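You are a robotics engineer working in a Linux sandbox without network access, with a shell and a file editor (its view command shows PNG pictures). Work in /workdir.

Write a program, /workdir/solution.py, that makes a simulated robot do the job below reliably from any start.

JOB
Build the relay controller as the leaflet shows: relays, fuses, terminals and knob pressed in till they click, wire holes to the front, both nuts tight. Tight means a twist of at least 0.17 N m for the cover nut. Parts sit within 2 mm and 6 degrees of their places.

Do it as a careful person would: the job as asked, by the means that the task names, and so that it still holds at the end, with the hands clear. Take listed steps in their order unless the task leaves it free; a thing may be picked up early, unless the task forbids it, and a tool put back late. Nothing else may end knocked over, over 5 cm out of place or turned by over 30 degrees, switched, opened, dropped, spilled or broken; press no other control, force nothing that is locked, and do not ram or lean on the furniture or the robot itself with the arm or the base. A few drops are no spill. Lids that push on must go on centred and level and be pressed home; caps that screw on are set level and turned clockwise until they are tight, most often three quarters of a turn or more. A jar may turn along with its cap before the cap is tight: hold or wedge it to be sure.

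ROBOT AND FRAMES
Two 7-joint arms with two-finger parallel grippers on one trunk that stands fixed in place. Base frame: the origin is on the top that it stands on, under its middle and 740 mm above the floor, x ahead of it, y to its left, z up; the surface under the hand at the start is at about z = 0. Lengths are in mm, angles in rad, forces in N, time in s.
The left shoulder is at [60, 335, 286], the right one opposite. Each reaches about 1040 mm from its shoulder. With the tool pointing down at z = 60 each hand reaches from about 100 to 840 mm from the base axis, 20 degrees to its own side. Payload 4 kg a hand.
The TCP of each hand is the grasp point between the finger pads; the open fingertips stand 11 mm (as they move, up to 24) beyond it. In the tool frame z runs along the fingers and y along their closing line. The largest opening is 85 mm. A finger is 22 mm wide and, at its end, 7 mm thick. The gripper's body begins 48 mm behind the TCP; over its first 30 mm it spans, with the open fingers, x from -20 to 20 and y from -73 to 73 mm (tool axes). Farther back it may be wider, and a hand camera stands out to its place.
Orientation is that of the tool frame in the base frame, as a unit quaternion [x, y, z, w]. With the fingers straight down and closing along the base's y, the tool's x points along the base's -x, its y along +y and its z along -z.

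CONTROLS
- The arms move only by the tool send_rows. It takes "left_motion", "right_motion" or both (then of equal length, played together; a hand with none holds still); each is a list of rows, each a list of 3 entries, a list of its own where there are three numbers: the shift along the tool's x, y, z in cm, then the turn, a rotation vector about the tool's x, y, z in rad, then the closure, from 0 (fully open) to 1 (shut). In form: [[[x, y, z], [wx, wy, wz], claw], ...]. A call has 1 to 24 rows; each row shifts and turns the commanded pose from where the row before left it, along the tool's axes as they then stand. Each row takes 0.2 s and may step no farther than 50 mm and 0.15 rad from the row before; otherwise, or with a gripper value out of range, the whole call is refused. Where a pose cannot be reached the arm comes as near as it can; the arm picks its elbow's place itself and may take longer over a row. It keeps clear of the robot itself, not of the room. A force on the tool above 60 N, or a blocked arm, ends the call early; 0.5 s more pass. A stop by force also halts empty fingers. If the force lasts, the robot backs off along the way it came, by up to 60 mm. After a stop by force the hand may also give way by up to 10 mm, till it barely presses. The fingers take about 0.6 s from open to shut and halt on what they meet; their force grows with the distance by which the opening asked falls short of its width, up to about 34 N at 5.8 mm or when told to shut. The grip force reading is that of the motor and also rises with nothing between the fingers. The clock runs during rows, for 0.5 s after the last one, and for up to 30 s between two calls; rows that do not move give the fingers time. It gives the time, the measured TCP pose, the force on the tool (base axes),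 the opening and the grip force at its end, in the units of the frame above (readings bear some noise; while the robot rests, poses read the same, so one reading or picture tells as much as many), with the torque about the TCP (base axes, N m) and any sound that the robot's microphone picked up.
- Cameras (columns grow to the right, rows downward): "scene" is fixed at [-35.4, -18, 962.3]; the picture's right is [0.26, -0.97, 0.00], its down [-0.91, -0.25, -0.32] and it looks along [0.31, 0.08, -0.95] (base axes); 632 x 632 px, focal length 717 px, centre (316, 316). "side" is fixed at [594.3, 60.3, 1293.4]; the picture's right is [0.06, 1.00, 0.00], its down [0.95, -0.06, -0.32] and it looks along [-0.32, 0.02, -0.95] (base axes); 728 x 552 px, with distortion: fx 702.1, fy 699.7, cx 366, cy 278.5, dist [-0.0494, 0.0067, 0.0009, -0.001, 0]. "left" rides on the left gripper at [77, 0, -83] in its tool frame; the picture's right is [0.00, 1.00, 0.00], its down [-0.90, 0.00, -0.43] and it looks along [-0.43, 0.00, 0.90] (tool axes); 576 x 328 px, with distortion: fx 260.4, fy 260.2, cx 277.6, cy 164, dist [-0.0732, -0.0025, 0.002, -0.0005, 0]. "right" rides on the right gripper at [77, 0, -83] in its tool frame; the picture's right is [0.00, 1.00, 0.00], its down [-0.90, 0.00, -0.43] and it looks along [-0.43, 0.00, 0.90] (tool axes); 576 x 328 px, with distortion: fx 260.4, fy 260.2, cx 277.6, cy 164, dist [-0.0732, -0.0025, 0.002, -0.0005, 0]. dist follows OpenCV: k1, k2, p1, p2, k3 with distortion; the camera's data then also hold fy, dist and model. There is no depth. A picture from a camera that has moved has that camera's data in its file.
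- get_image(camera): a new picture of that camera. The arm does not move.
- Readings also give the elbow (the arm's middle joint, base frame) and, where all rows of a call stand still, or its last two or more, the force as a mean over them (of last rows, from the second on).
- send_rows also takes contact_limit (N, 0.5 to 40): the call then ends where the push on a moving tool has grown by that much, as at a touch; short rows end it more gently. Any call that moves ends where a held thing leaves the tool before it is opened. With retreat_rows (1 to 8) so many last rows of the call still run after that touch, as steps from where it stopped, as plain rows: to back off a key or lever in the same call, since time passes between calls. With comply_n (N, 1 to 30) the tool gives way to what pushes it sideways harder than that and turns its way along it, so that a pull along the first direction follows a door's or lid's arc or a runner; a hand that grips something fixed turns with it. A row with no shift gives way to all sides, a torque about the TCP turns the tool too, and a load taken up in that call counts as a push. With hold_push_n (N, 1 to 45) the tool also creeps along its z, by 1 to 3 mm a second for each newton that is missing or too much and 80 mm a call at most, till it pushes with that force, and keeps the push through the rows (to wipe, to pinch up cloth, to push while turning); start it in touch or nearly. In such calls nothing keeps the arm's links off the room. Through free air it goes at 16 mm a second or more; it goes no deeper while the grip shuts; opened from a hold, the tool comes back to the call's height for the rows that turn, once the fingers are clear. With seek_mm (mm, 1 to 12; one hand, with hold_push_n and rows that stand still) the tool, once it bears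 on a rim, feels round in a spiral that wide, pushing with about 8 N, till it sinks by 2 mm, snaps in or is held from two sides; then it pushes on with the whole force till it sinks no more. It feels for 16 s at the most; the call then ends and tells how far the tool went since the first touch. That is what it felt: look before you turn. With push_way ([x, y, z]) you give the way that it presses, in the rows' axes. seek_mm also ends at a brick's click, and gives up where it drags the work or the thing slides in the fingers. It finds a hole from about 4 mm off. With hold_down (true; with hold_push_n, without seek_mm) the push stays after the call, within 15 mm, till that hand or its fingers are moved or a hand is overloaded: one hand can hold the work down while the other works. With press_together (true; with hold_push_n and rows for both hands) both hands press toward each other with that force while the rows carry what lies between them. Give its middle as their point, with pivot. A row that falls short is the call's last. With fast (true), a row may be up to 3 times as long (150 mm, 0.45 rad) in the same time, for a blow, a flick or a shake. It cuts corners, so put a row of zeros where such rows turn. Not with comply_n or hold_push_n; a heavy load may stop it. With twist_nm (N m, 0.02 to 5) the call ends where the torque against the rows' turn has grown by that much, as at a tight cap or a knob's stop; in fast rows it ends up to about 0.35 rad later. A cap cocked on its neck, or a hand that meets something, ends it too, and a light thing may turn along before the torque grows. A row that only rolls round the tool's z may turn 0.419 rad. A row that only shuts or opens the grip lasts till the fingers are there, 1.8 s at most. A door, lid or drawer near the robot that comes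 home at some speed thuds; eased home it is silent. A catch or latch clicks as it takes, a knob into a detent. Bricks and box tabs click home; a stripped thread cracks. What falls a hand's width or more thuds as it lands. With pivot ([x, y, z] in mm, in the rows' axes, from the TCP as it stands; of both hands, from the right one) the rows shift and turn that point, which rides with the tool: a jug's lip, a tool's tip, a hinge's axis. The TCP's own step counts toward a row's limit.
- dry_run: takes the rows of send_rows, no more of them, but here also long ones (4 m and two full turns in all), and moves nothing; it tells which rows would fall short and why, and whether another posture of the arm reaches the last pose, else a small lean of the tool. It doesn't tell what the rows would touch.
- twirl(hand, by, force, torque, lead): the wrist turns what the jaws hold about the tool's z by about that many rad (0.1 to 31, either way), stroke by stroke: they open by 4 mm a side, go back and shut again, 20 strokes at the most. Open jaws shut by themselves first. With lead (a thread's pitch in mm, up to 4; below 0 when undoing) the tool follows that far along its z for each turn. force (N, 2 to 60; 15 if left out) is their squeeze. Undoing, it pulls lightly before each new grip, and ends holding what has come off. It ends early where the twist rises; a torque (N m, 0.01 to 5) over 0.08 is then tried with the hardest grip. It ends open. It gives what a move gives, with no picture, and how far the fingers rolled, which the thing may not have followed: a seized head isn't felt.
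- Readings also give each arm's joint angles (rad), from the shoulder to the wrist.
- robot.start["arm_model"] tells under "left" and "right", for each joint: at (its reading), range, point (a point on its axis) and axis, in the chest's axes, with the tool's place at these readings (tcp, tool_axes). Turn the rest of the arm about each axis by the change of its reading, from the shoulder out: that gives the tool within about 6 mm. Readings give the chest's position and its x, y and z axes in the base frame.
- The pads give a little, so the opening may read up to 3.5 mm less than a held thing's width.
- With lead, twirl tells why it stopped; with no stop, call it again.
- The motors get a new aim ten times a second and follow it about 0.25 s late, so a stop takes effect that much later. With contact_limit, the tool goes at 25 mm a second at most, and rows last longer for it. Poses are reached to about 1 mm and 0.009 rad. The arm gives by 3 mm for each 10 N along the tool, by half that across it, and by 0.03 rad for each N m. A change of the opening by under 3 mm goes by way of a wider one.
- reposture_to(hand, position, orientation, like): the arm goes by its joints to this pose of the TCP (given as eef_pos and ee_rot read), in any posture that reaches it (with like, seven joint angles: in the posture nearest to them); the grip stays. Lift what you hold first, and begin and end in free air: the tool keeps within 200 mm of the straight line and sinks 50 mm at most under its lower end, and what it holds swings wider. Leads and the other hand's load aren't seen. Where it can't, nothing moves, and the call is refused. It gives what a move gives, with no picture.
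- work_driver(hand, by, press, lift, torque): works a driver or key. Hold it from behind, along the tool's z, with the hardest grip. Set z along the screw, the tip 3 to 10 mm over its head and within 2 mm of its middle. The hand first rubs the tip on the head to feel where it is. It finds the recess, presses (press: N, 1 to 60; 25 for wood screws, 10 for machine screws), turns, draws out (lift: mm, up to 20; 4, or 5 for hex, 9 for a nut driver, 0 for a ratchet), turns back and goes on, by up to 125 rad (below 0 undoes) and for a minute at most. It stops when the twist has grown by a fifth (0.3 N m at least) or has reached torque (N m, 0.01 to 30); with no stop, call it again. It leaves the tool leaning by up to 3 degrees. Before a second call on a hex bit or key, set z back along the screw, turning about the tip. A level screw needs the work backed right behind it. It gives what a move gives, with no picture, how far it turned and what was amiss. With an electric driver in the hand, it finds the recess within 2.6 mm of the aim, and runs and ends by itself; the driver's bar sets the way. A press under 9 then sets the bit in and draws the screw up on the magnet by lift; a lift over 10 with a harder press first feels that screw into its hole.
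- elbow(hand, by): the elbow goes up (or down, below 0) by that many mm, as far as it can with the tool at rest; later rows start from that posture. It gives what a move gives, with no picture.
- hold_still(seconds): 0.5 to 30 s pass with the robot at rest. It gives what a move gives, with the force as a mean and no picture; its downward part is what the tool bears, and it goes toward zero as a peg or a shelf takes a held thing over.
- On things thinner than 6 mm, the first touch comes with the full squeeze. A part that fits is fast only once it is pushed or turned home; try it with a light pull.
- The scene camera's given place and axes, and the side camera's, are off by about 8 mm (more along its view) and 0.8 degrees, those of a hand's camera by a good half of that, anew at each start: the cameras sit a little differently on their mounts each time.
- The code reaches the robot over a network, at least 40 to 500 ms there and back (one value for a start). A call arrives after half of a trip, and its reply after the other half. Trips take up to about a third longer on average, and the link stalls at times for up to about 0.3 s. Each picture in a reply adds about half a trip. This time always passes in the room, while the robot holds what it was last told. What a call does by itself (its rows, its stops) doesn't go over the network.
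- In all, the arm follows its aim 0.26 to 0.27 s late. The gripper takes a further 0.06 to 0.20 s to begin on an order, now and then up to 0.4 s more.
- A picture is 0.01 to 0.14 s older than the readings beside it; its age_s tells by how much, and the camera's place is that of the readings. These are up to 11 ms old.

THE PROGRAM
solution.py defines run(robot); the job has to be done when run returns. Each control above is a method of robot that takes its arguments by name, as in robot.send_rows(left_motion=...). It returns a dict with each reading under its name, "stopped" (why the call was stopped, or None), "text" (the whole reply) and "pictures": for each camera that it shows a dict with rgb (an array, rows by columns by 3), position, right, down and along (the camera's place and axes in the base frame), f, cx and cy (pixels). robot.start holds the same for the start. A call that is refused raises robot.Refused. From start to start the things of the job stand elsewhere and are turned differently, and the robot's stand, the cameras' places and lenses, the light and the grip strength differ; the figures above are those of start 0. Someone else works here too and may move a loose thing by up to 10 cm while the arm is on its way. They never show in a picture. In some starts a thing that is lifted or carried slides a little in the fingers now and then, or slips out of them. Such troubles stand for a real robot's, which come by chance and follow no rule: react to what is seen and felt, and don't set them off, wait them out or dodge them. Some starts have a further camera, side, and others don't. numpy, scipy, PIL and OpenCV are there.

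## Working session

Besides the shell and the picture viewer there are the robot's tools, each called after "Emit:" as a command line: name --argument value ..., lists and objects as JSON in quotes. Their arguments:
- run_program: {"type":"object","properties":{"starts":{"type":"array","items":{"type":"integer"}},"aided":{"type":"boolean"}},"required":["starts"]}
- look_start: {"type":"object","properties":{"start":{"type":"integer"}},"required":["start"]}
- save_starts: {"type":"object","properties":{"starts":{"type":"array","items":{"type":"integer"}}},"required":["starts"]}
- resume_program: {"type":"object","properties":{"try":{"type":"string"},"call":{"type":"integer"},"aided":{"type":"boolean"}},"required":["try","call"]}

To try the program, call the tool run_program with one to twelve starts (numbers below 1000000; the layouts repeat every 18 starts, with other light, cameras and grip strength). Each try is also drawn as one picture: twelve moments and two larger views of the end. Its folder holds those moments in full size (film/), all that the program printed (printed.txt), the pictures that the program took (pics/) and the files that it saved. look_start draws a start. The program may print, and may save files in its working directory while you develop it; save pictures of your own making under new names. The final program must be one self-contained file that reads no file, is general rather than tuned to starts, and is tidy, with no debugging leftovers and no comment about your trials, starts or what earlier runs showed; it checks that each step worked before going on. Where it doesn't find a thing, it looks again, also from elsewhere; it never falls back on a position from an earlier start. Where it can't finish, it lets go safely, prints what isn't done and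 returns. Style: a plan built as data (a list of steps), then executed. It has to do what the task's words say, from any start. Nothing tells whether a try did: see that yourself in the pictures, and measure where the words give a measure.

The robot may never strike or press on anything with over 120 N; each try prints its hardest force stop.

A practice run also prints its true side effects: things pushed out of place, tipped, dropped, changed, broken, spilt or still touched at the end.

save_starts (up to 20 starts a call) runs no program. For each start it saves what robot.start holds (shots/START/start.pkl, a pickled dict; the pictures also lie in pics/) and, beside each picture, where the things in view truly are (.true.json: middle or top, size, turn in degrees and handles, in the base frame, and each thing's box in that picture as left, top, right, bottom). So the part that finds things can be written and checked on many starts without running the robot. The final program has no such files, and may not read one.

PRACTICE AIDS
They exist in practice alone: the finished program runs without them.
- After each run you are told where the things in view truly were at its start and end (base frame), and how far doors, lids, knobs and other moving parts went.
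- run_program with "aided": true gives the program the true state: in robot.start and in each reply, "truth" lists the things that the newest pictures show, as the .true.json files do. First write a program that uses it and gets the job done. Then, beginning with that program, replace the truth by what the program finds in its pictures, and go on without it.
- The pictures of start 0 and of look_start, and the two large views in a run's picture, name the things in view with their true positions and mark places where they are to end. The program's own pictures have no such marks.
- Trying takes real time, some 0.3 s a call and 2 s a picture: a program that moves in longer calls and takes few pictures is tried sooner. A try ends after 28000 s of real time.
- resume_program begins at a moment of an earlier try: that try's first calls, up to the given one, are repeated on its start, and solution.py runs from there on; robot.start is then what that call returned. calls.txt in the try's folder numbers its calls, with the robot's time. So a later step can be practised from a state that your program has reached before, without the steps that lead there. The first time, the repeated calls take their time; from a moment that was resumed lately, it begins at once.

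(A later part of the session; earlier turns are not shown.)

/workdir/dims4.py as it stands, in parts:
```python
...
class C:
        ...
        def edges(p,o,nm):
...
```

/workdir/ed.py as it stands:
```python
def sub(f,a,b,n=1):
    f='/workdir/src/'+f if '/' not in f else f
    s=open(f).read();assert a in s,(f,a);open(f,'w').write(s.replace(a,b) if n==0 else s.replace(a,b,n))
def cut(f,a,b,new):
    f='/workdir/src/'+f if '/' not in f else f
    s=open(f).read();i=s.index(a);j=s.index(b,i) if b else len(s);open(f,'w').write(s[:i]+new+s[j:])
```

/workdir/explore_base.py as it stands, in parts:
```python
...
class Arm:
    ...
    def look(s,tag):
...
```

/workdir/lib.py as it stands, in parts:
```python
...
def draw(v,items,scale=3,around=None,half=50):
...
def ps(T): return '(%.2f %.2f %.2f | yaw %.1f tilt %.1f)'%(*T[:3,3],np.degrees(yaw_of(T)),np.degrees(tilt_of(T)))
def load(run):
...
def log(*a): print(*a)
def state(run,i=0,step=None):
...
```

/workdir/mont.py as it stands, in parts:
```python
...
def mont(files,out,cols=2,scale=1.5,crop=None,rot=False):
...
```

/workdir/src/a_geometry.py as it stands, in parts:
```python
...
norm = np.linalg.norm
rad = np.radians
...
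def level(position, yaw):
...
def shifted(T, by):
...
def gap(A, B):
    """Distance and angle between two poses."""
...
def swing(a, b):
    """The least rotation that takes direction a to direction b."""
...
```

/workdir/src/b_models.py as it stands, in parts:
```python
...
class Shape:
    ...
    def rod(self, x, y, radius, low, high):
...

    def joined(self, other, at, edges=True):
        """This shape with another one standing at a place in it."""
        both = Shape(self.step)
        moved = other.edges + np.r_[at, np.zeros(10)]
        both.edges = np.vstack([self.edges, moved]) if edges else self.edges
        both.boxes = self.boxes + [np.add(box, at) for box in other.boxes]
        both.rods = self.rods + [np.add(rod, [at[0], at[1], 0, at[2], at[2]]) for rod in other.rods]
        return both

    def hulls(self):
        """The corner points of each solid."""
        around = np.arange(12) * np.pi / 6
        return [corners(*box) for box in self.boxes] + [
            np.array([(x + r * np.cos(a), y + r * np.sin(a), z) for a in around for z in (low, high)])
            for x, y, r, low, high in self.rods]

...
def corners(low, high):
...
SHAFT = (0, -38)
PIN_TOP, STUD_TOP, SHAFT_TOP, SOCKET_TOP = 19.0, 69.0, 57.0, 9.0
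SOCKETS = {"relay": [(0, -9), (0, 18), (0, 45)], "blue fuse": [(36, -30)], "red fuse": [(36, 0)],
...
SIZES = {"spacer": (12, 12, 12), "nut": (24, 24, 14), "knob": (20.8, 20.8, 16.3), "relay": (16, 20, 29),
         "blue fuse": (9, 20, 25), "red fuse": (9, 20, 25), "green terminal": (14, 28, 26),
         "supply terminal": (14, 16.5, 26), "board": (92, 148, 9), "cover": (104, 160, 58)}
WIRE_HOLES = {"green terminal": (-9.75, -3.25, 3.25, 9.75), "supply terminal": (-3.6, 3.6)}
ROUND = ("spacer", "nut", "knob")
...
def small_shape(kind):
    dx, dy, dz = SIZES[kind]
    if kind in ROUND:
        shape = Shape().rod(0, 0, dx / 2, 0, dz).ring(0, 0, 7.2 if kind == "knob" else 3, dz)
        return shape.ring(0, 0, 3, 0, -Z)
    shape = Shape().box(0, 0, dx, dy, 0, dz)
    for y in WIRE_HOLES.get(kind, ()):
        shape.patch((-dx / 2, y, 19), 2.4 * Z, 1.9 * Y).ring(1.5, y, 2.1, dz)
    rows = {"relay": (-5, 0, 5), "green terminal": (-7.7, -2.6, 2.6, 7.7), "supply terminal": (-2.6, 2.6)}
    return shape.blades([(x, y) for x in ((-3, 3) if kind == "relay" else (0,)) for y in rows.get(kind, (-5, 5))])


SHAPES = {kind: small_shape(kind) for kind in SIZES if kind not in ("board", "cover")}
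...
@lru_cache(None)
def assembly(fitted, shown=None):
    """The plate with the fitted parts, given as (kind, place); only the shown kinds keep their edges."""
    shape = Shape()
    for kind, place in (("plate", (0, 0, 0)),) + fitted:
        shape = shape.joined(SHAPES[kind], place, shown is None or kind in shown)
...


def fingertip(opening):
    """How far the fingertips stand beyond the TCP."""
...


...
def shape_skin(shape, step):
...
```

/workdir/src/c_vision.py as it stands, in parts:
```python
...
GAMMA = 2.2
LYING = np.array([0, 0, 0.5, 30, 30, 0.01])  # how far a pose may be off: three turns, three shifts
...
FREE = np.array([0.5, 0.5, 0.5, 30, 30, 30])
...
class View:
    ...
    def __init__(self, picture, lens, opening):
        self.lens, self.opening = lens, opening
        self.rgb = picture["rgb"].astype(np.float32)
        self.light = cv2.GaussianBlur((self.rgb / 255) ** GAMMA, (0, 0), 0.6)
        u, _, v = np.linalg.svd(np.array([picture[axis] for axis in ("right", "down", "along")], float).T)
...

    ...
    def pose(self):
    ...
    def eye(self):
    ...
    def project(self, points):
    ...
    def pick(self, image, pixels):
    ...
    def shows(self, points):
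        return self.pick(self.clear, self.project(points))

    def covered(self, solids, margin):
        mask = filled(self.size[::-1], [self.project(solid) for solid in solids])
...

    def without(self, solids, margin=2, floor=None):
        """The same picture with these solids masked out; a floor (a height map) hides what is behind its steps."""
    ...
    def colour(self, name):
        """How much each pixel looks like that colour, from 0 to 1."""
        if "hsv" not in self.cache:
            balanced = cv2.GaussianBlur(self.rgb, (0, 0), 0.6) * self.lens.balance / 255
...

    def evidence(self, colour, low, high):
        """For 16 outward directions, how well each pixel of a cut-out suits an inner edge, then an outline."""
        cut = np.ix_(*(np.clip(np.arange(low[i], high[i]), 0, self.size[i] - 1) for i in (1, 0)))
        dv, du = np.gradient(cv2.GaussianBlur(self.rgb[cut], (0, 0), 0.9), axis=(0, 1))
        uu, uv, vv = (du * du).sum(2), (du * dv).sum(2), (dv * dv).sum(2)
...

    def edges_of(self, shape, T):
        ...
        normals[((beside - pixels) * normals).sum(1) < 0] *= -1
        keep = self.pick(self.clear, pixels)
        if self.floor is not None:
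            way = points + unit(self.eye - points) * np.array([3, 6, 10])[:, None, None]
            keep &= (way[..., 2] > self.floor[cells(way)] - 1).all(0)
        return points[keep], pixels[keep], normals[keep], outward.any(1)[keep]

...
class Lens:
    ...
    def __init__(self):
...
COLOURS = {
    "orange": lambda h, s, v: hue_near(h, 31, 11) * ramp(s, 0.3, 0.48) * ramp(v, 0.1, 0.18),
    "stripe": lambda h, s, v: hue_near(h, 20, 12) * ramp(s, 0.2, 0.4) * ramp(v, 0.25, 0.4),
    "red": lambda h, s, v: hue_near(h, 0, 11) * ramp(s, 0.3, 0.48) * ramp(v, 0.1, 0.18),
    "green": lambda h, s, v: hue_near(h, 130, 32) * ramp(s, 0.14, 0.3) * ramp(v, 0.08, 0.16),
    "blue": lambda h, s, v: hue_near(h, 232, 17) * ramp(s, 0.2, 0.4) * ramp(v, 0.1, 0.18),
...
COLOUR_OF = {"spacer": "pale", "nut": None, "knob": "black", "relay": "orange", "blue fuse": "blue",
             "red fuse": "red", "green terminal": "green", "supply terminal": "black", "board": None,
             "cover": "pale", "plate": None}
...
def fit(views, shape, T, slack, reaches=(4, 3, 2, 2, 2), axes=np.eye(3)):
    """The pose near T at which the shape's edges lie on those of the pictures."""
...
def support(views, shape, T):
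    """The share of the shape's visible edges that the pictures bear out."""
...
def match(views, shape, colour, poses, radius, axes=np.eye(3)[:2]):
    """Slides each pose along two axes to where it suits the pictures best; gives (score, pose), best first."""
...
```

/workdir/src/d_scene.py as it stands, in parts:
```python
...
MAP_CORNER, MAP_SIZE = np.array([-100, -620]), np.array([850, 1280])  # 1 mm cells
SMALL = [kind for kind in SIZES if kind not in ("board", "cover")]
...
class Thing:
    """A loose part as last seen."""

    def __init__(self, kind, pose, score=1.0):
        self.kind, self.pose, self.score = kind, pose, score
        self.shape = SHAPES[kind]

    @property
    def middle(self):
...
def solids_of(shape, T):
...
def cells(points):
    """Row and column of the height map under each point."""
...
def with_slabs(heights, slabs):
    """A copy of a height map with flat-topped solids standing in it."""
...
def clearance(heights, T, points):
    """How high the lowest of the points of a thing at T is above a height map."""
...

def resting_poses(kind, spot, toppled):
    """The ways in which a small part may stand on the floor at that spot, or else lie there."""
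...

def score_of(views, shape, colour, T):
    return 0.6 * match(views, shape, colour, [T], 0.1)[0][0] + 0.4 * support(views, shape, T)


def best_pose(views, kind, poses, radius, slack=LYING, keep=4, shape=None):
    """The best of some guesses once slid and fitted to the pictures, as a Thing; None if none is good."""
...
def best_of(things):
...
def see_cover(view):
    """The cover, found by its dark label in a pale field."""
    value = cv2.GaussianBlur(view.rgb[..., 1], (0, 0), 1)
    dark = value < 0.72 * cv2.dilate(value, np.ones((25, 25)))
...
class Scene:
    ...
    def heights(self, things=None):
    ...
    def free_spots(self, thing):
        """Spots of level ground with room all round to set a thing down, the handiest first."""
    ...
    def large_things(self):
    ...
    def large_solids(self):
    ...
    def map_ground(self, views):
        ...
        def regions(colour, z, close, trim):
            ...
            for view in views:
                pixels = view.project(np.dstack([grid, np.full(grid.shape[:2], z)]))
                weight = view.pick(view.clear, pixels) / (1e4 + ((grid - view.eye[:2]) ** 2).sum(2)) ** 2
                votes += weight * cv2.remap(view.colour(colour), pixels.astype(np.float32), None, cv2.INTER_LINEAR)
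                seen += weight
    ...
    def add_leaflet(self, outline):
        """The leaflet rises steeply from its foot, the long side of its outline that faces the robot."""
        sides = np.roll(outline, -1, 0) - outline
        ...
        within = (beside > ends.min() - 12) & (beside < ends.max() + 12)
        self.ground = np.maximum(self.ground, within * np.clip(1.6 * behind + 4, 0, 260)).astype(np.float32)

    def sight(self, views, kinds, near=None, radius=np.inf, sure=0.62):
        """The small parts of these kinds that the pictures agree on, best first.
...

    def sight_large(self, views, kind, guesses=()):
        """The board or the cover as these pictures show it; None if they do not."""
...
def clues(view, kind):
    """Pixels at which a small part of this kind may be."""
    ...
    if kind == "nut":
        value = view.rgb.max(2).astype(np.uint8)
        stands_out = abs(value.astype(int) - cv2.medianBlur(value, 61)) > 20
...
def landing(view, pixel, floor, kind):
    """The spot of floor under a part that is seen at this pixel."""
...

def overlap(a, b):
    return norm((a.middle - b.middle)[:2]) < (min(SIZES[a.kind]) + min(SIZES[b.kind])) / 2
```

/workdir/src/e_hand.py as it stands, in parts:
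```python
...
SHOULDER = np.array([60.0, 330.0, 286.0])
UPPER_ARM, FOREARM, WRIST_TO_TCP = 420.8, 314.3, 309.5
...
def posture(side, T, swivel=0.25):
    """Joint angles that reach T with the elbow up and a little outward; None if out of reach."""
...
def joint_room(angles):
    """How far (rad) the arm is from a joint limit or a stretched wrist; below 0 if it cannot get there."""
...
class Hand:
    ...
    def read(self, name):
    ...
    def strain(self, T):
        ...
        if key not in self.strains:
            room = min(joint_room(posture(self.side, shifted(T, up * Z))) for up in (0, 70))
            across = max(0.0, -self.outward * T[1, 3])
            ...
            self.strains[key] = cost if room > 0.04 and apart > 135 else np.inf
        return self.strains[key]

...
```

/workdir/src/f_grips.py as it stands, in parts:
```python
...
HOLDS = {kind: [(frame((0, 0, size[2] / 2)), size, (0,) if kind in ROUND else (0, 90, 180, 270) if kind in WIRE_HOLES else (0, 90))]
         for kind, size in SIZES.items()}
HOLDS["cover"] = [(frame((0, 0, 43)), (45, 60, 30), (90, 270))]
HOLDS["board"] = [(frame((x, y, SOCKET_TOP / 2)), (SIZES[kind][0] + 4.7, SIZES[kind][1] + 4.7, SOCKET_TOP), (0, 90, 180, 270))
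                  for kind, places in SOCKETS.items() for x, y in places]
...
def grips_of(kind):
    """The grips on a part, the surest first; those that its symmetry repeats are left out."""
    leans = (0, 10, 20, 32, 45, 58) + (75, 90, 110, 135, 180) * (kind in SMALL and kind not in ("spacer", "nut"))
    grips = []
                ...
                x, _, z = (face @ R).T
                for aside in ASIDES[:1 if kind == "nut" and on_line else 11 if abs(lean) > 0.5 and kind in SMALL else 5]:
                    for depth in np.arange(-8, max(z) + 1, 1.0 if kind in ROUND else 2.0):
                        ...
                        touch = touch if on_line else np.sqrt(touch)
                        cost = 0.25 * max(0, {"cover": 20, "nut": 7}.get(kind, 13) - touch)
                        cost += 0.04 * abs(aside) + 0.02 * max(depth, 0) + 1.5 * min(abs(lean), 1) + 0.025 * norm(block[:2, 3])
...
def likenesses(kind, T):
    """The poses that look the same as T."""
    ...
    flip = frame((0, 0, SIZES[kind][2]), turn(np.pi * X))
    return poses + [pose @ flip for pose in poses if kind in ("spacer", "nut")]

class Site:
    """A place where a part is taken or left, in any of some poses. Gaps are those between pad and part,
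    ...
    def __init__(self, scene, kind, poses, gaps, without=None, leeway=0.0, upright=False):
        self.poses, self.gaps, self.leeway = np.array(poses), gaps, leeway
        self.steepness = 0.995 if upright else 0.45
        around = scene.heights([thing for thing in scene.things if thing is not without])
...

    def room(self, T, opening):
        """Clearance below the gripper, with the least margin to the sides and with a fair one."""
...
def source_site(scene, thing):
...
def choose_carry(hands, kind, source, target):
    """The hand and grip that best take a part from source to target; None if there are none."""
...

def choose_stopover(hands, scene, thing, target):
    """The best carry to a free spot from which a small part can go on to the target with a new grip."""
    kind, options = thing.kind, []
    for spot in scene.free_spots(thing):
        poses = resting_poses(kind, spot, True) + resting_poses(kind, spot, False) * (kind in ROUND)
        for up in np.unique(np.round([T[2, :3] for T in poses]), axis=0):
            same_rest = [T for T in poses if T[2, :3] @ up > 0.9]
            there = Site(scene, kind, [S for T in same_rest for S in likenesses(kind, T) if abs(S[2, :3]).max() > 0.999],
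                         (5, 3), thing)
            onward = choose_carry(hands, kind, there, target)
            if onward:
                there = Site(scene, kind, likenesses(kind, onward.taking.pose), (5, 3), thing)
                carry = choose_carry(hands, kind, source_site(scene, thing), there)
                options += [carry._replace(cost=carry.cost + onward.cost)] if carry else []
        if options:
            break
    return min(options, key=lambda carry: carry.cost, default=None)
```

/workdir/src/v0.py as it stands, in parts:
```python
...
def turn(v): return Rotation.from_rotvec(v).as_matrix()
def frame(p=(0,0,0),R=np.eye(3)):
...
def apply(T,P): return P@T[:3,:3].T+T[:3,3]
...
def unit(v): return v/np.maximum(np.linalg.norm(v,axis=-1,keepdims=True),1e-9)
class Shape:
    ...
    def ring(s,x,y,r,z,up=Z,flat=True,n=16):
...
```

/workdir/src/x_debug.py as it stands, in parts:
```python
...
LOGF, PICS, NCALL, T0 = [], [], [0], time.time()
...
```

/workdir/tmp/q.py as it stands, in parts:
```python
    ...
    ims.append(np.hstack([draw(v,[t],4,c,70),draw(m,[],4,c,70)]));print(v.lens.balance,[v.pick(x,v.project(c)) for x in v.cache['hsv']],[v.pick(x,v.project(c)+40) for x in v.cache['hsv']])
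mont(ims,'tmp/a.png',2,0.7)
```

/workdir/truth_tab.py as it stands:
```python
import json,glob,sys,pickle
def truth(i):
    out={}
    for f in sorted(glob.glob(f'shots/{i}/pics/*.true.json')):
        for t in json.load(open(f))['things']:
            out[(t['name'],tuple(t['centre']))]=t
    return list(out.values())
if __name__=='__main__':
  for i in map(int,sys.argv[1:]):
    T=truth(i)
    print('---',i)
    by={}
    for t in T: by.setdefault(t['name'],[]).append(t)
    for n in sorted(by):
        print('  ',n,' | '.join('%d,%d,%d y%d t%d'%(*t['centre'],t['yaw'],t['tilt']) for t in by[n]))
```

```bash
cd /workdir && cat > t.py <<'E'
from lib import *
V=load('016_start54');ims=[]
T=frame((250,12,20))
for i in [121,123,124,125,126,143,144,145,146,147,148,149,150,109,110]:
    v=V[i];c=(250,12,20) if i>112 else (222,129,15)
    if not v.shows(np.array([c],float))[0]: continue
    im=draw(v,[],4,c,36);cv2.putText(im,str(i),(3,14),0,.5,(0,255,0));ims.append(im)
mont(ims,'tmp/a.png',5,1)
E
python3 t.py
```

```text
(no output)
```

View /workdir/tmp/a.png

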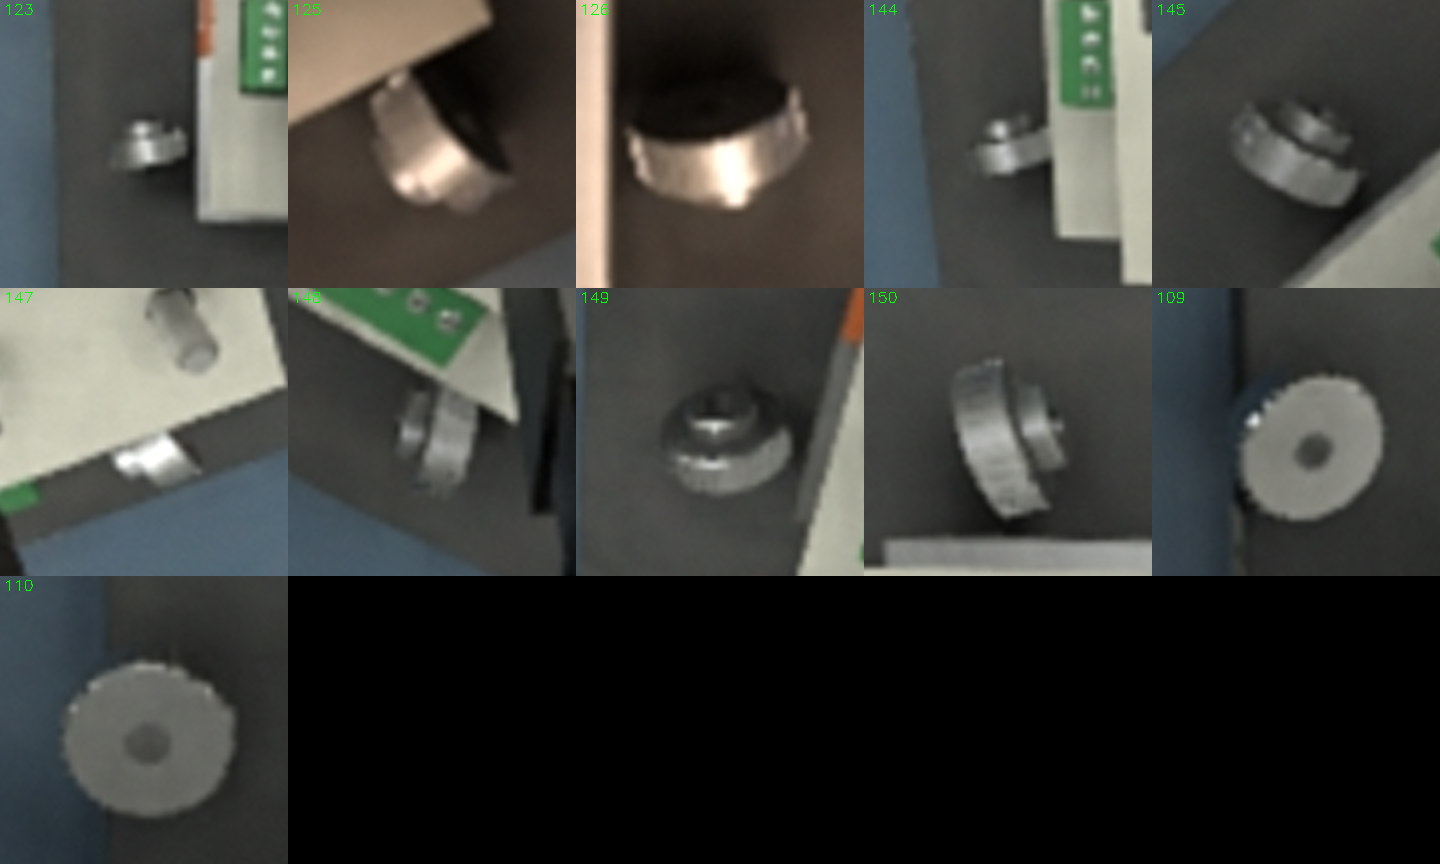

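```bash
cd /workdir && cat > t.py <<'E'
from lib import *
V=load('016_start54');ims=[]
views=[V[i] for i in (145,149,150,125,126,148)]
job=state('016_start54',15);S=job.scene;S.plate=V[150].p['plate']
views=[v.without(solids_of(S.build,S.plate),2) for v in views]
def nut(rc,h,R=12,H=14): return Shape().rod(0,0,R,h,H).rod(0,0,rc,0,h).ring(0,0,3,H).ring(0,0,3,0,-Z)
sh=nut(7,6)
best=None
for yaw in range(0,360,15):
    T=level((250,12,20),rad(yaw))@frame(R=turn(rad(90)*Y))@frame((0,0,-7))
    T=match(views,sh,None,[T],8)[0][1];T=fit(views,sh,T,FREE,(4,3,3,2,2));s=score_of(views,sh,None,T)
    if best is None or s>best[0]: best=(s,T)
print(best[0],ps(best[1]));T0=best[1]
res=[]
for rc in (6,6.5,7,7.5,8):
  for h in (5,5.5,6,6.5,7):
    sh=nut(rc,h);T=fit(views,sh,T0,FREE,(3,2,2));res.append((round(support(views,sh,T),3),rc,h,ps(T)))
for r in sorted(res)[::-1][:6]: print(r)
_,rc,h,_=max(res);sh=nut(rc,h);T=fit(views,sh,T0,FREE,(3,2,2))
for v in views: ims.append(draw(v,[(sh,T)],6,apply(T,(0,0,7)),30))
mont(ims,'tmp/a.png',3,1)
E
python3 t.py; grep -o '"name": "cover nut[^}]*' start0/pics/000_scene.true.json 2>/dev/null | head -2; ls start0/pics shots/0/pics | head -30
```

```text
0.41861904643099646 (248.17 18.91 17.76 | yaw -74.6 tilt 83.9)
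(0.531, 6.5, 5, '(248.41 19.37 17.93 | yaw -76.2 tilt 86.8)')
(0.525, 6.5, 5.5, '(248.38 19.25 17.94 | yaw -75.5 tilt 85.8)')
(0.519, 6, 5, '(248.54 19.47 17.96 | yaw -76.5 tilt 87.0)')
(0.518, 7, 5, '(248.31 19.11 17.78 | yaw -75.8 tilt 85.7)')
(0.511, 7, 6, '(248.21 18.87 17.71 | yaw -74.6 tilt 83.8)')
(0.509, 7, 5.5, '(248.30 19.00 17.81 | yaw -75.2 tilt 84.8)')
shots/0/pics:
000_left.json
000_left.png
000_left.true.json
000_right.json
000_right.png
000_right.true.json
000_scene.json
000_scene.png
000_scene.true.json
000_side.json
000_side.png
000_side.true.json

start0/pics:
000_left.json
000_left.png
000_right.json
000_right.png
000_scene.json
000_scene.png
000_side.json
000_side.png
```

View /workdir/tmp/a.png

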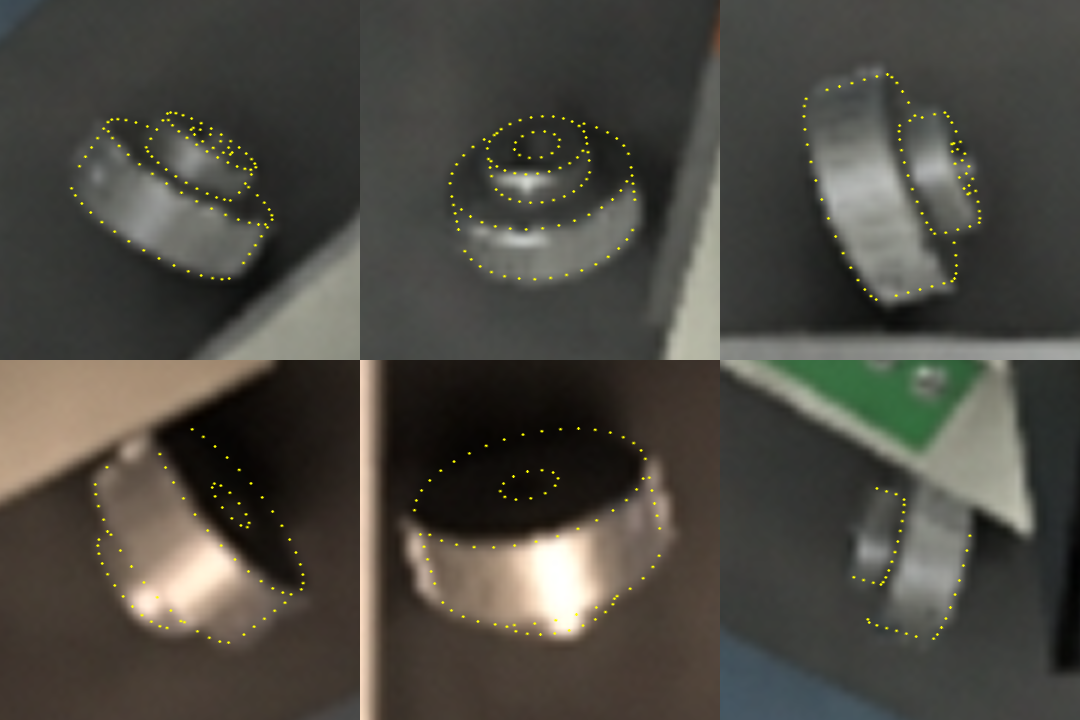

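```bash
cd /workdir && cat > t.py <<'E'
from lib import *
import itertools
V=load('016_start54');ims=[]
views=[V[i] for i in (145,149,150,125,126,148)]
job=state('016_start54',15);S=job.scene;S.plate=V[150].p['plate']
views=[v.without(solids_of(S.build,S.plate),2) for v in views]
def nut(rc,h,R=12,H=14): return Shape().rod(0,0,R,h,H).rod(0,0,rc,0,h).ring(0,0,3,H).ring(0,0,3,0,-Z)
T0=level((248.4,19.4,18),rad(-76.2))@frame(R=turn(rad(87)*Y))
sets=[(views,T0,FREE)]
import re
for s in (54,55,57,58,66,70,71):
    W=load('016_start%d'%s);n=None
    for l in open(f'runs/016_start{s}/log.txt'):
        m=re.search(r'PIC (\d+)',l)
        if m: n=int(m.group(1))
        if l.startswith('found nut'):
            p=list(map(float,re.search(r'\((\S+) (\S+) (\S+) ',l).groups()));sets.append(([W[n-1],W[n]],frame(p),LYING))
res=[]
for rc,h,R,H in itertools.product((6.5,7,7.5),(5,6),(12,12.4,12.8),(13.5,14,14.5)):
    sh=nut(rc,h,R,H);sc=[support(vs,sh,fit(vs,sh,T,sl,(3,2,2))) for vs,T,sl in sets];res.append((round(sc[0]+np.mean(sc[1:]),3),round(sc[0],2),rc,h,R,H))
for r in sorted(res)[::-1][:8]: print(r)
sh=nut(*max(res)[2:])
print(ps(fit(views,sh,T0,FREE)))
print([round(score_of(vs,sh,None,fit(vs,sh,T,sl,(3,2,2))),2) for vs,T,sl in sets])
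for vs,T,sl in sets[1:6]:
    T=fit(vs,sh,T,sl,(3,2,2))
    for v in vs: ims.append(draw(v,[(sh,T)],4,apply(T,(0,0,7)),36))
mont(ims,'tmp/a.png',5,1)
E
python3 t.py
```

```text
(np.float64(1.244), 0.55, 6.5, 5, 12, 13.5)
(np.float64(1.229), 0.54, 7, 5, 12, 13.5)
(np.float64(1.224), 0.53, 6.5, 5, 12, 14)
(np.float64(1.22), 0.53, 7, 5, 12, 14)
(np.float64(1.212), 0.52, 6.5, 6, 12, 14)
(np.float64(1.21), 0.54, 7, 6, 12.4, 13.5)
(np.float64(1.21), 0.54, 6.5, 5, 12.4, 13.5)
(np.float64(1.203), 0.52, 7, 6, 12, 14)
(248.50 19.08 17.98 | yaw -76.1 tilt 86.8)
[np.float64(0.43), np.float64(0.61), np.float64(0.57), np.float64(0.57), np.float64(0.6), np.float64(0.64), np.float64(0.53), np.float64(0.59), np.float64(0.55), np.float64(0.64), np.float64(0.6), np.float64(0.61), np.float64(0.51), np.float64(0.6), np.float64(0.54)]
```

View /workdir/tmp/a.png

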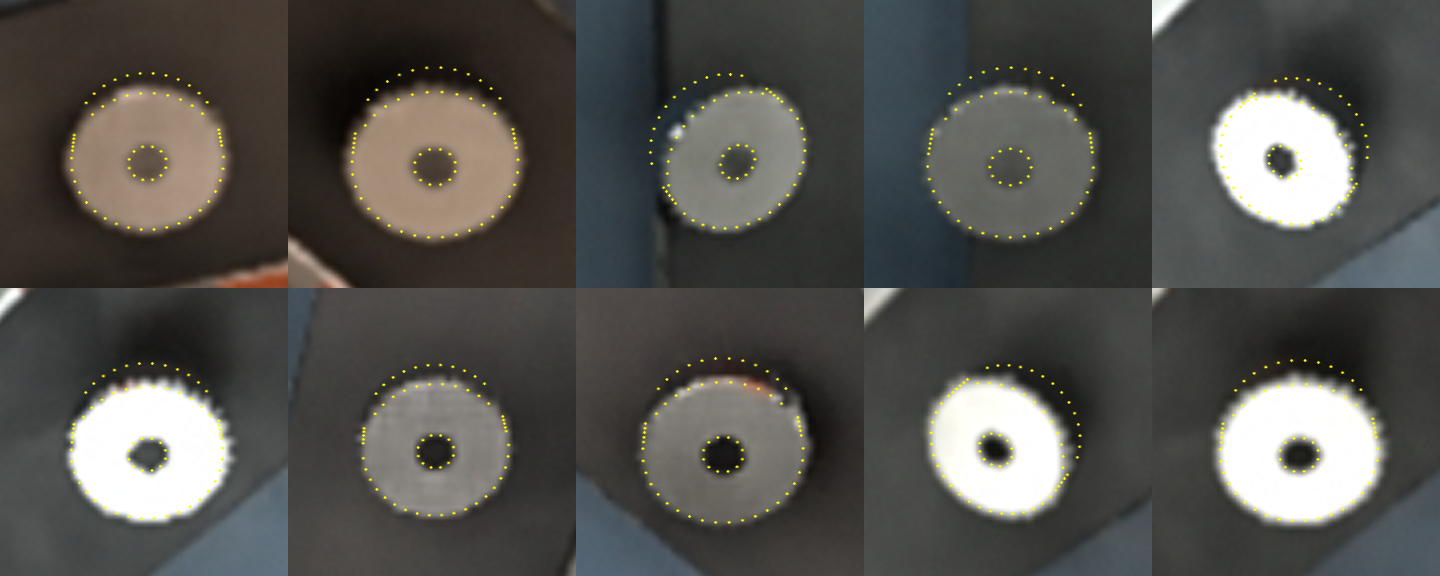

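```bash
cd /workdir && cat > t.py <<'E'
from lib import *
import re
ims=[]
for s in (55,70):
    V=load('016_start%d'%s);n=None;P={}
    for blk in open(f'runs/016_start{s}/log.txt').read().split('=====')[1:]:
        P[int(blk.split()[0])]=[int(x) for x in re.findall(r'PIC (\d+)',blk)]
    for i in (P[4][0],P[6][-2],P[13][0]): ims.append(V[i].rgb.astype(np.uint8))
mont(ims,'tmp/a.png',3,1)
E
python3 t.py
```

```text
(no output)
```

View /workdir/tmp/a.png

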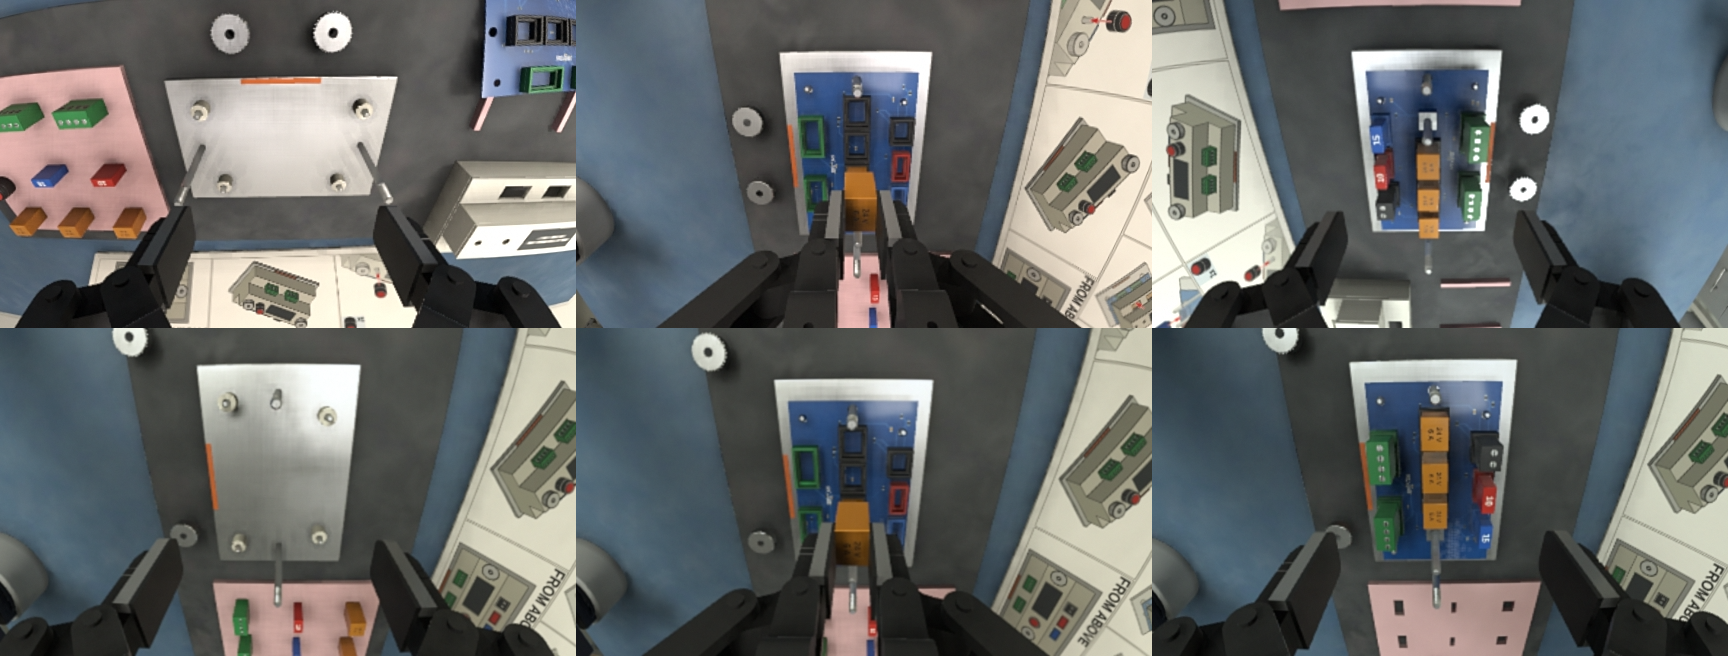

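```bash
cd /workdir && cp -r src src_016 && cat > t.py <<'E'
from ed import *
# ---- models
sub('b_models.py','''    if kind in ROUND:
        shape = Shape().rod(0, 0, dx / 2, 0, dz).ring(0, 0, 7.2 if kind == "knob" else 3, dz)
        return shape.ring(0, 0, 3, 0, -Z)
''','''    if kind in ROUND:
        shape = Shape().rod(0, 0, 6.7, 0, NUT_COLLAR) if kind == "nut" else Shape()
        shape.rod(0, 0, dx / 2, NUT_COLLAR * (kind == "nut"), dz)
        return shape.ring(0, 0, 7.2 if kind == "knob" else 3, dz).ring(0, 0, 3, 0, -Z)
''')
sub('b_models.py','''PIN_TOP, STUD_TOP, SHAFT_TOP, SOCKET_TOP = 19.0, 69.0, 57.0, 9.0''','''PIN_TOP, STUD_TOP, SHAFT_TOP, SOCKET_TOP, NUT_COLLAR = 19.0, 69.0, 57.0, 9.0, 5.3''')
cut('b_models.py','    def joined(','    def hulls','''    def joined(self, other, at):
        """This shape with another one standing at a place in it."""
        both = Shape(self.step)
        both.edges = np.vstack([self.edges, other.edges + np.r_[at, np.zeros(10)]])
        both.boxes = self.boxes + [np.add(box, at) for box in other.boxes]
        both.rods = self.rods + [np.add(rod, [at[0], at[1], 0, at[2], at[2]]) for rod in other.rods]
        return both

''')
cut('b_models.py','def assembly(','def fingertip','''def assembly(fitted):
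    """The plate with the fitted parts, given as (kind, place)."""
    shape = SHAPES["plate"]
    for kind, place in fitted:
        shape = shape.joined(SHAPES[kind], place)
    return shape


''')
# ---- vision
sub('c_vision.py','''        self.rgb = picture["rgb"].astype(np.float32)
        self.light = cv2.GaussianBlur((self.rgb / 255) ** GAMMA, (0, 0), 0.6)''','''        self.rgb = np.array(picture["rgb"], np.uint8)
        self.light = cv2.GaussianBlur((self.rgb / np.float32(255)) ** GAMMA, (0, 0), 0.6)''')
cut('c_vision.py','        if "hsv" not in self.cache:','    def evidence','''        if not self.cache:
            balanced = cv2.GaussianBlur(self.rgb / np.float32(255), (0, 0), 0.6) * self.lens.balance
            hsv = cv2.split(cv2.cvtColor(balanced, cv2.COLOR_RGB2HSV))
            self.cache.update({key: (255 * rule(*hsv)).astype(np.uint8) for key, rule in COLOURS.items()})
        return self.cache[name] / np.float32(255)

''')
sub('c_vision.py','cv2.GaussianBlur(self.rgb[cut], (0, 0), 0.9)','cv2.GaussianBlur(self.rgb[cut].astype(np.float32), (0, 0), 0.9)')
sub('c_vision.py','''        keep = self.pick(self.clear, pixels)
        if self.floor is not None:
            way = points + unit(self.eye - points) * np.array([3, 6, 10])[:, None, None]
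            keep &= (way[..., 2] > self.floor[cells(way)] - 1).all(0)
''','''        keep = self.pick(self.clear, pixels) & self.unhidden(points)
''')
sub('c_vision.py','''    def covered(self''','''    def unhidden(self, points):
        """Which points the floor, if there is one, leaves in sight."""
        if self.floor is None:
            return True
        way = points + unit(self.eye - points) * np.array([3, 6, 10, 16, 24, 34, 46])[:, None, None]
        return (way[..., 2] > self.floor[cells(way)] - 1).all(0)

    def covered(self''')
sub('c_vision.py','''        return self.pick(self.clear, self.project(points))''','''        return self.pick(self.clear, self.project(points)) & self.unhidden(points)''')
sub('c_vision.py','''    return points[keep]''','''    return points[keep]''')
# ---- scene
sub('d_scene.py','''    def __init__(self, kind, pose, score=1.0):
        self.kind, self.pose, self.score = kind, pose, score
''','''    def __init__(self, kind, pose, score=1.0):
        self.kind, self.pose, self.score = kind, pose, score
        self.askew = False  # it leans on something, and its pose is known only roughly
''')
cut('d_scene.py','def resting_poses','def score_of','''def centred(kind, middle, R):
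    return frame(middle, R) @ frame((0, 0, -SIZES[kind][2] / 2))


def resting_poses(kind, spot, toppled):
    """The ways in which a small part may stand on the floor at that spot, or else lie there."""
    dx, dy, dz = SIZES[kind]
    on_front, on_back, upset, on_left, on_right = (turn(rad(v)) for v in (-90 * Y, 90 * Y, 180 * Y, -90 * X, 90 * X))
    sweep = 1 if kind in ROUND else 360 if kind in WIRE_HOLES else 180
    if not toppled:
        rests = [(np.eye(3), dz, sweep)]
    elif kind == "spacer":
        rests = [(on_back, dx, 180)]
    else:
        rests = [(upset, dz, sweep), (on_back, dx, 360)] + [(on_left, dy, 360)] * (kind not in ROUND)
        rests += [(on_front, dx, 360), (on_right, dy, 360)] * (kind in WIRE_HOLES)
        rests += [(turn(rad(45) * Y), 19.4, 360)] * (kind == "nut")  # on the rims of its head and its collar
    return [centred(kind, spot + height / 2 * Z, turn(yaw * Z) @ R)
            for R, height, sweep in rests for yaw in rad(np.arange(0, sweep, 15))]


@lru_cache(None)
def attitudes(kind):
    """Orientations about 20 degrees apart that show a small part in all the ways it can look."""
    k = np.arange(100) + 0.5
    z, around = 1 - k / 50, k * np.pi * (3 - 5 ** 0.5)
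    axes = np.c_[np.sqrt(1 - z * z) * np.cos(around), np.sqrt(1 - z * z) * np.sin(around), z]
    spins = rad(np.arange(0, 1 if kind in ROUND else 180, 22.5))
    return [swing(Z, axis) @ turn(spin * Z) for axis in axes[:50 if kind == "spacer" else 100] for spin in spins]


''')
sub('d_scene.py','''    return 0.6 * match(views, shape, colour, [T], 0.1)[0][0] + 0.4 * support(views, shape, T)
''','''    """How well the pictures bear out a pose. A nut mirrors what is around it, which hides some of its edges."""
    score = 0.6 * match(views, shape, colour, [T], 0.1)[0][0] + 0.4 * support(views, shape, T)
    return score * (1.15 if shape is SHAPES["nut"] else 1)
''')
sub('d_scene.py','''value = cv2.GaussianBlur(view.rgb[..., 1], (0, 0), 1)''','''value = cv2.GaussianBlur(view.rgb[..., 1].astype(np.float32), (0, 0), 1)''')
sub('d_scene.py','''value = view.rgb.max(2).astype(np.uint8)''','''value = view.rgb.max(2)''')
sub('d_scene.py','''                pixels = view.project(np.dstack([grid, np.full(grid.shape[:2], z)]))
''','''                pixels = np.array([view.project(np.c_[row, np.full(len(row), z)]) for row in grid], np.float32)
''')
sub('d_scene.py','''cv2.remap(view.colour(colour), pixels.astype(np.float32), None, cv2.INTER_LINEAR)''','''cv2.remap(view.colour(colour), pixels, None, cv2.INTER_LINEAR)''')
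sub('d_scene.py','np.clip(1.6 * behind + 4, 0, 260)','np.clip(2.4 * behind + 4, 0, 290)')
sub('d_scene.py','''"""The leaflet rises steeply from its foot, the long side of its outline that faces the robot."""''','''"""The leaflet rises from its foot, the long side of its outline that faces the robot.
        It is entered steeper than it stands, to keep the wrist away."""''')
cut('d_scene.py','    def sight(self','    def sight_large','''    def suspects(self, views, kind, floor, near, radius, spots=()):
        """Spots at which a small part may be, each with the pictures that show it best."""
        solids = self.large_solids()[1:]
        spots = list(spots) + [landing(view, pixel, floor, kind) for view in views for pixel in clues(view.without(solids, 1), kind)]
        spots = [spot for spot in spots if spot is not None and (near is None or norm((spot - near)[:2]) < radius)]
        while spots:
            spot = np.mean([other for other in spots if norm(other - spots[0]) < 11], 0)
            spots = [other for other in spots[1:] if norm(other - spot) > 9]
            witnesses = [view for view in views if view.shows(spot + corners((-7, -7, 8), (7, 7, 16))).mean() > 0.6]
            if witnesses:
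                yield spot, sorted(witnesses, key=lambda view: norm(view.eye - spot))[:3]

    def sight(self, views, kinds, near=None, radius=np.inf, sure=0.62):
        """The small parts of these kinds that rest on level ground, best first.
        Where a standing part scores as sure, no lying one is tried."""
        floor = self.heights(self.large_things())
        views = [view.without([], 0, floor) for view in views]
        last_seen = [] if near is None else [np.r_[near[:2], floor[cells(near)]]]
        suspects = [(kind, *suspect) for kind in kinds for suspect in self.suspects(views, kind, floor, near, radius, last_seen)]
        found, kept = [], []
        for toppled in (False, True):
            for kind, spot, witnesses in suspects:
                if not any(thing.score > sure and norm((thing.middle - spot)[:2]) < 12 for thing in found):
                    levels = np.unique(floor[cells(spot + 7 * np.array([0 * X, X, -X, Y, -Y]))].round(1))
                    poses = [T for z in levels[levels < spot[2] + 9][-2:] for T in resting_poses(kind, np.r_[spot[:2], z], toppled)]
                    found += filter(None, [best_pose(witnesses, kind, poses, 8, keep=4 if toppled else 3)])
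        for thing in sorted(found, key=lambda thing: -thing.score):
            if rests_on(floor, thing) and not any(overlap(thing, other) for other in kept):
                kept.append(thing)
        return kept

    def likely_perches(self, views, kind, floor):
        """Spots on top of the large things at which the pictures show most of a part's colour."""
        x, y = np.indices(MAP_SIZE)[:, ::12, ::12] + MAP_CORNER[:, None, None]
        spots = np.dstack([x, y, cv2.medianBlur(floor, 5)[::12, ::12]])[with_slabs(0 * floor, self.large_solids())[::12, ::12] > 0]
        if kind in ("nut", "spacer"):
            return spots
        shown = np.array([view.shows(spots + 8 * Z) for view in views])
        colours = np.array([view.pick(view.colour(COLOUR_OF[kind]), view.project(spots + 8 * Z)) for view in views])
        return spots[np.argsort(-(shown * colours).sum(0) / (shown.sum(0) + 1))[:16]]

    def search(self, views, kind, near=None, radius=np.inf):
        """A further small part in any pose, as one that has fallen onto or against something; None if none is seen."""
        floor, shape, colour = self.heights(), SHAPES[kind], COLOUR_OF[kind]
        views = [view.without([], 0, floor) for view in views]
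        guesses, found = [], []
        for spot, witnesses in self.suspects(views, kind, floor, near, radius, self.likely_perches(views, kind, floor)):
            poses = [centred(kind, spot + (3 + min(SIZES[kind]) / 2) * Z, R) for R in attitudes(kind)]
            poses = [shifted(T, np.clip(-clearance(floor, T, shape_skin(shape, 3)), -3, 9) * Z) for T in poses]
            guesses += [(score, T, view, witnesses) for view in witnesses[:2] for score, T in match([view], shape, colour, poses, 8)[:4]]
        for _, T, view, witnesses in sorted(guesses, key=lambda guess: -guess[0])[:40]:
            ray = unit(T[:3, 3] - view.eye)
            T = match(witnesses, shape, colour, [T], 14, np.array([ray, unit(np.cross(ray, X))]))[0][1]
            T = fit(witnesses, shape, T, FREE, (4, 3, 3, 2, 2))
            found.append(Thing(kind, T, score_of(witnesses, shape, colour, T)))
        found = best_of(thing for thing in found if rests_on(floor, thing))
        log("search", kind, len(guesses), found and "%.2f %s" % (found.score, ps(found.pose)))  # DBG
        return found and settled(found, floor)

''')
sub('d_scene.py','''def overlap(a, b):''','''def rests_on(floor, thing):
    """Whether a thing is neither sunk into the floor nor afloat above it."""
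    points = apply(thing.pose, shape_skin(thing.shape, 3))
    above = points[:, 2] - floor[cells(points)]
    return (above < -4).mean() < 0.12 and above.min() < 5


def settled(thing, floor):
    """The thing in the resting pose that it is all but in, else marked as askew."""
    up = thing.pose[2, :3]
    spot = np.r_[thing.middle[:2], floor[cells(thing.middle)]]
    for T in resting_poses(thing.kind, spot, False) + resting_poses(thing.kind, spot, True):
        for rest in likenesses(thing.kind, T)[:2] if thing.kind not in ROUND else [frame(R=swing(up, np.r_[unit(up[:2]) * norm(T[2, :2]), T[2, 2]]).T)]:
            pass
    return thing


def overlap(a, b):''')
E
echo
```

```text
(no output)
```

```bash
cd /workdir && python3 - <<'E'
s=open('t.py').read()
i=s.index('def settled(');j=s.index("def overlap(a, b):''')",i)
s=s[:i]+s[j:]
s=s.replace('''        return found and settled(found, floor)
''','''        return found and Thing(kind, found.pose, found.score, askew=True)
''')
s=s.replace("""'''    def __init__(self, kind, pose, score=1.0):
        self.kind, self.pose, self.score = kind, pose, score
        self.askew = False  # it leans on something, and its pose is known only roughly
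'''""","""'''    def __init__(self, kind, pose, score=1.0, askew=False):
        self.kind, self.pose, self.score = kind, pose, score
        self.askew = askew  # it may lean on something, and its pose is known only roughly
'''""")
s=s.replace('''        spots = list(spots) + [landing(''','''        spots = ([] if near is None else [np.r_[near[:2], floor[cells(near)]]]) + list(spots)
        spots += [landing(''')
s=s.replace('''        last_seen = [] if near is None else [np.r_[near[:2], floor[cells(near)]]]
''','').replace('near, radius, last_seen)]','near, radius)]')
open('t.py','w').write(s)
E
python3 t.py && cat > t.py <<'E'
from ed import *
# ---- hand
cut('e_hand.py','            room = min(joint_room(posture','        return self.strains[key]','''            room = min(joint_room(posture(self.side, shifted(T, up * Z))) for up in (0, max(40, 190 - T[2, 3])))
            across, wrist = max(0.0, -self.outward * T[1, 3]), T[:3, 3] - WRIST_TO_TCP * T[:3, 2]
            apart = min(norm(point[:2] - SHOULDER[:2] * (1, -self.outward)) for point in (wrist, T[:3, 3] - 50 * X))
            cost = 3 * max(0.0, 0.35 - room) + across / 250 + max(0.0, 200 - apart) / 40 + max(0.0, 130 - wrist[0]) / 60
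            cost += sum(1.5 for S in self.shunned if norm((S - T)[:2, 3]) < 30 and gap(S, T)[1] < 0.3)
            self.strains[key] = cost if room > 0.04 and apart > 135 and wrist[0] > 75 else np.inf
''')
# ---- grips
cut('f_grips.py','HOLDS["cover"]','HOLDS["board"]','''HOLDS["nut"] = [(frame((0, 0, 8.75)), (24, 24, 10.5), (0,))]
HOLDS["cover"] = [(frame((0, 0, 43)), (45, 60, 30), (90, 270))]
''')
sub('f_grips.py','''(75, 90, 110, 135, 180) * (kind in SMALL and kind not in ("spacer", "nut"))''','''(75, 90, 110, 135, 160, 180) * (kind in SMALL and kind != "spacer")''')
sub('f_grips.py','leans = (0, 10, 20, 32, 45, 58)','leans = (0, 10, 20, 32, 39, 45, 51, 58)')
sub('f_grips.py','''ASIDES[:1 if kind == "nut" and on_line else 11 if abs(lean) > 0.5 and kind in SMALL else 5]''','''ASIDES[:11 if abs(lean) > 0.5 and kind in SMALL else 1 if kind == "nut" else 5]''')
sub('f_grips.py','''{"cover": 20, "nut": 7}''','''{"cover": 20, "nut": 10.5}''')
sub('f_grips.py','''for pose in poses if kind in ("spacer", "nut")]''','''for pose in poses if kind == "spacer"]''')
sub('f_grips.py','''self.steepness = 0.995 if upright else 0.45''','''self.steepness = 0.999 if upright else 0.45''')
sub('f_grips.py','''    def room(self, T, opening):''','''    def holding(self, T):
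        """The pose of this site, at T's height, that a part at T is all but in; None if there is none."""
        S = min(self.poses, key=lambda S: norm((S - T)[:2, 3]) / 3 + gap(S, T)[1] / 0.25)
        near = norm((S - T)[:2, 3]) < 3 and gap(S, T)[1] < 0.25 and abs((S - T)[2, 3]) < 16
        return shifted(S, (T - S)[2, 3] * Z) if near else None

    def room(self, T, opening):''')
cut('f_grips.py','def choose_stopover',None,'''def choose_stopover(hands, scene, thing, target):
    """The best carry to a free spot from which a small part can go on to the target with a new grip,
    or where it at least lies more nearly upright."""
    kind, options = thing.kind, []
    source = source_site(scene, thing)
    for spot in scene.free_spots(thing):
        poses = resting_poses(kind, spot, True) + resting_poses(kind, spot, False) * (kind in ROUND)
        for up in np.unique(np.round([T[2, :3] for T in poses], 2), axis=0):
            same_rest = [S for T in poses if T[2, :3] @ up > 0.98 for S in likenesses(kind, T)[:2 - (kind in ROUND)]]
            onward = choose_carry(hands, kind, Site(scene, kind, spun(kind, same_rest), (5, 3), thing), target)
            if onward or thing.askew or up[2] > thing.pose[2, 2] + 0.5:
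                there = likenesses(kind, onward.taking.pose) if onward else spun(kind, same_rest)
                carry = choose_carry(hands, kind, source, Site(scene, kind, there, (5, 3), thing))
                options += [carry._replace(cost=carry.cost + (onward.cost if onward else 9 - up[2]))] if carry else []
        if options:
            break
    return min(options, key=lambda carry: carry.cost, default=None)
''')
E
sed -n '/^def choose_stopover/,$p' src/f_grips.py
```

```text
def choose_stopover(hands, scene, thing, target):
    """The best carry to a free spot from which a small part can go on to the target with a new grip."""
    kind, options = thing.kind, []
    for spot in scene.free_spots(thing):
        poses = resting_poses(kind, spot, True) + resting_poses(kind, spot, False) * (kind in ROUND)
        for up in np.unique(np.round([T[2, :3] for T in poses]), axis=0):
            same_rest = [T for T in poses if T[2, :3] @ up > 0.9]
            there = Site(scene, kind, [S for T in same_rest for S in likenesses(kind, T) if abs(S[2, :3]).max() > 0.999],
                         (5, 3), thing)
            onward = choose_carry(hands, kind, there, target)
            if onward:
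                there = Site(scene, kind, likenesses(kind, onward.taking.pose), (5, 3), thing)
                carry = choose_carry(hands, kind, source_site(scene, thing), there)
                options += [carry._replace(cost=carry.cost + onward.cost)] if carry else []
        if options:
            break
    return min(options, key=lambda carry: carry.cost, default=None)
```

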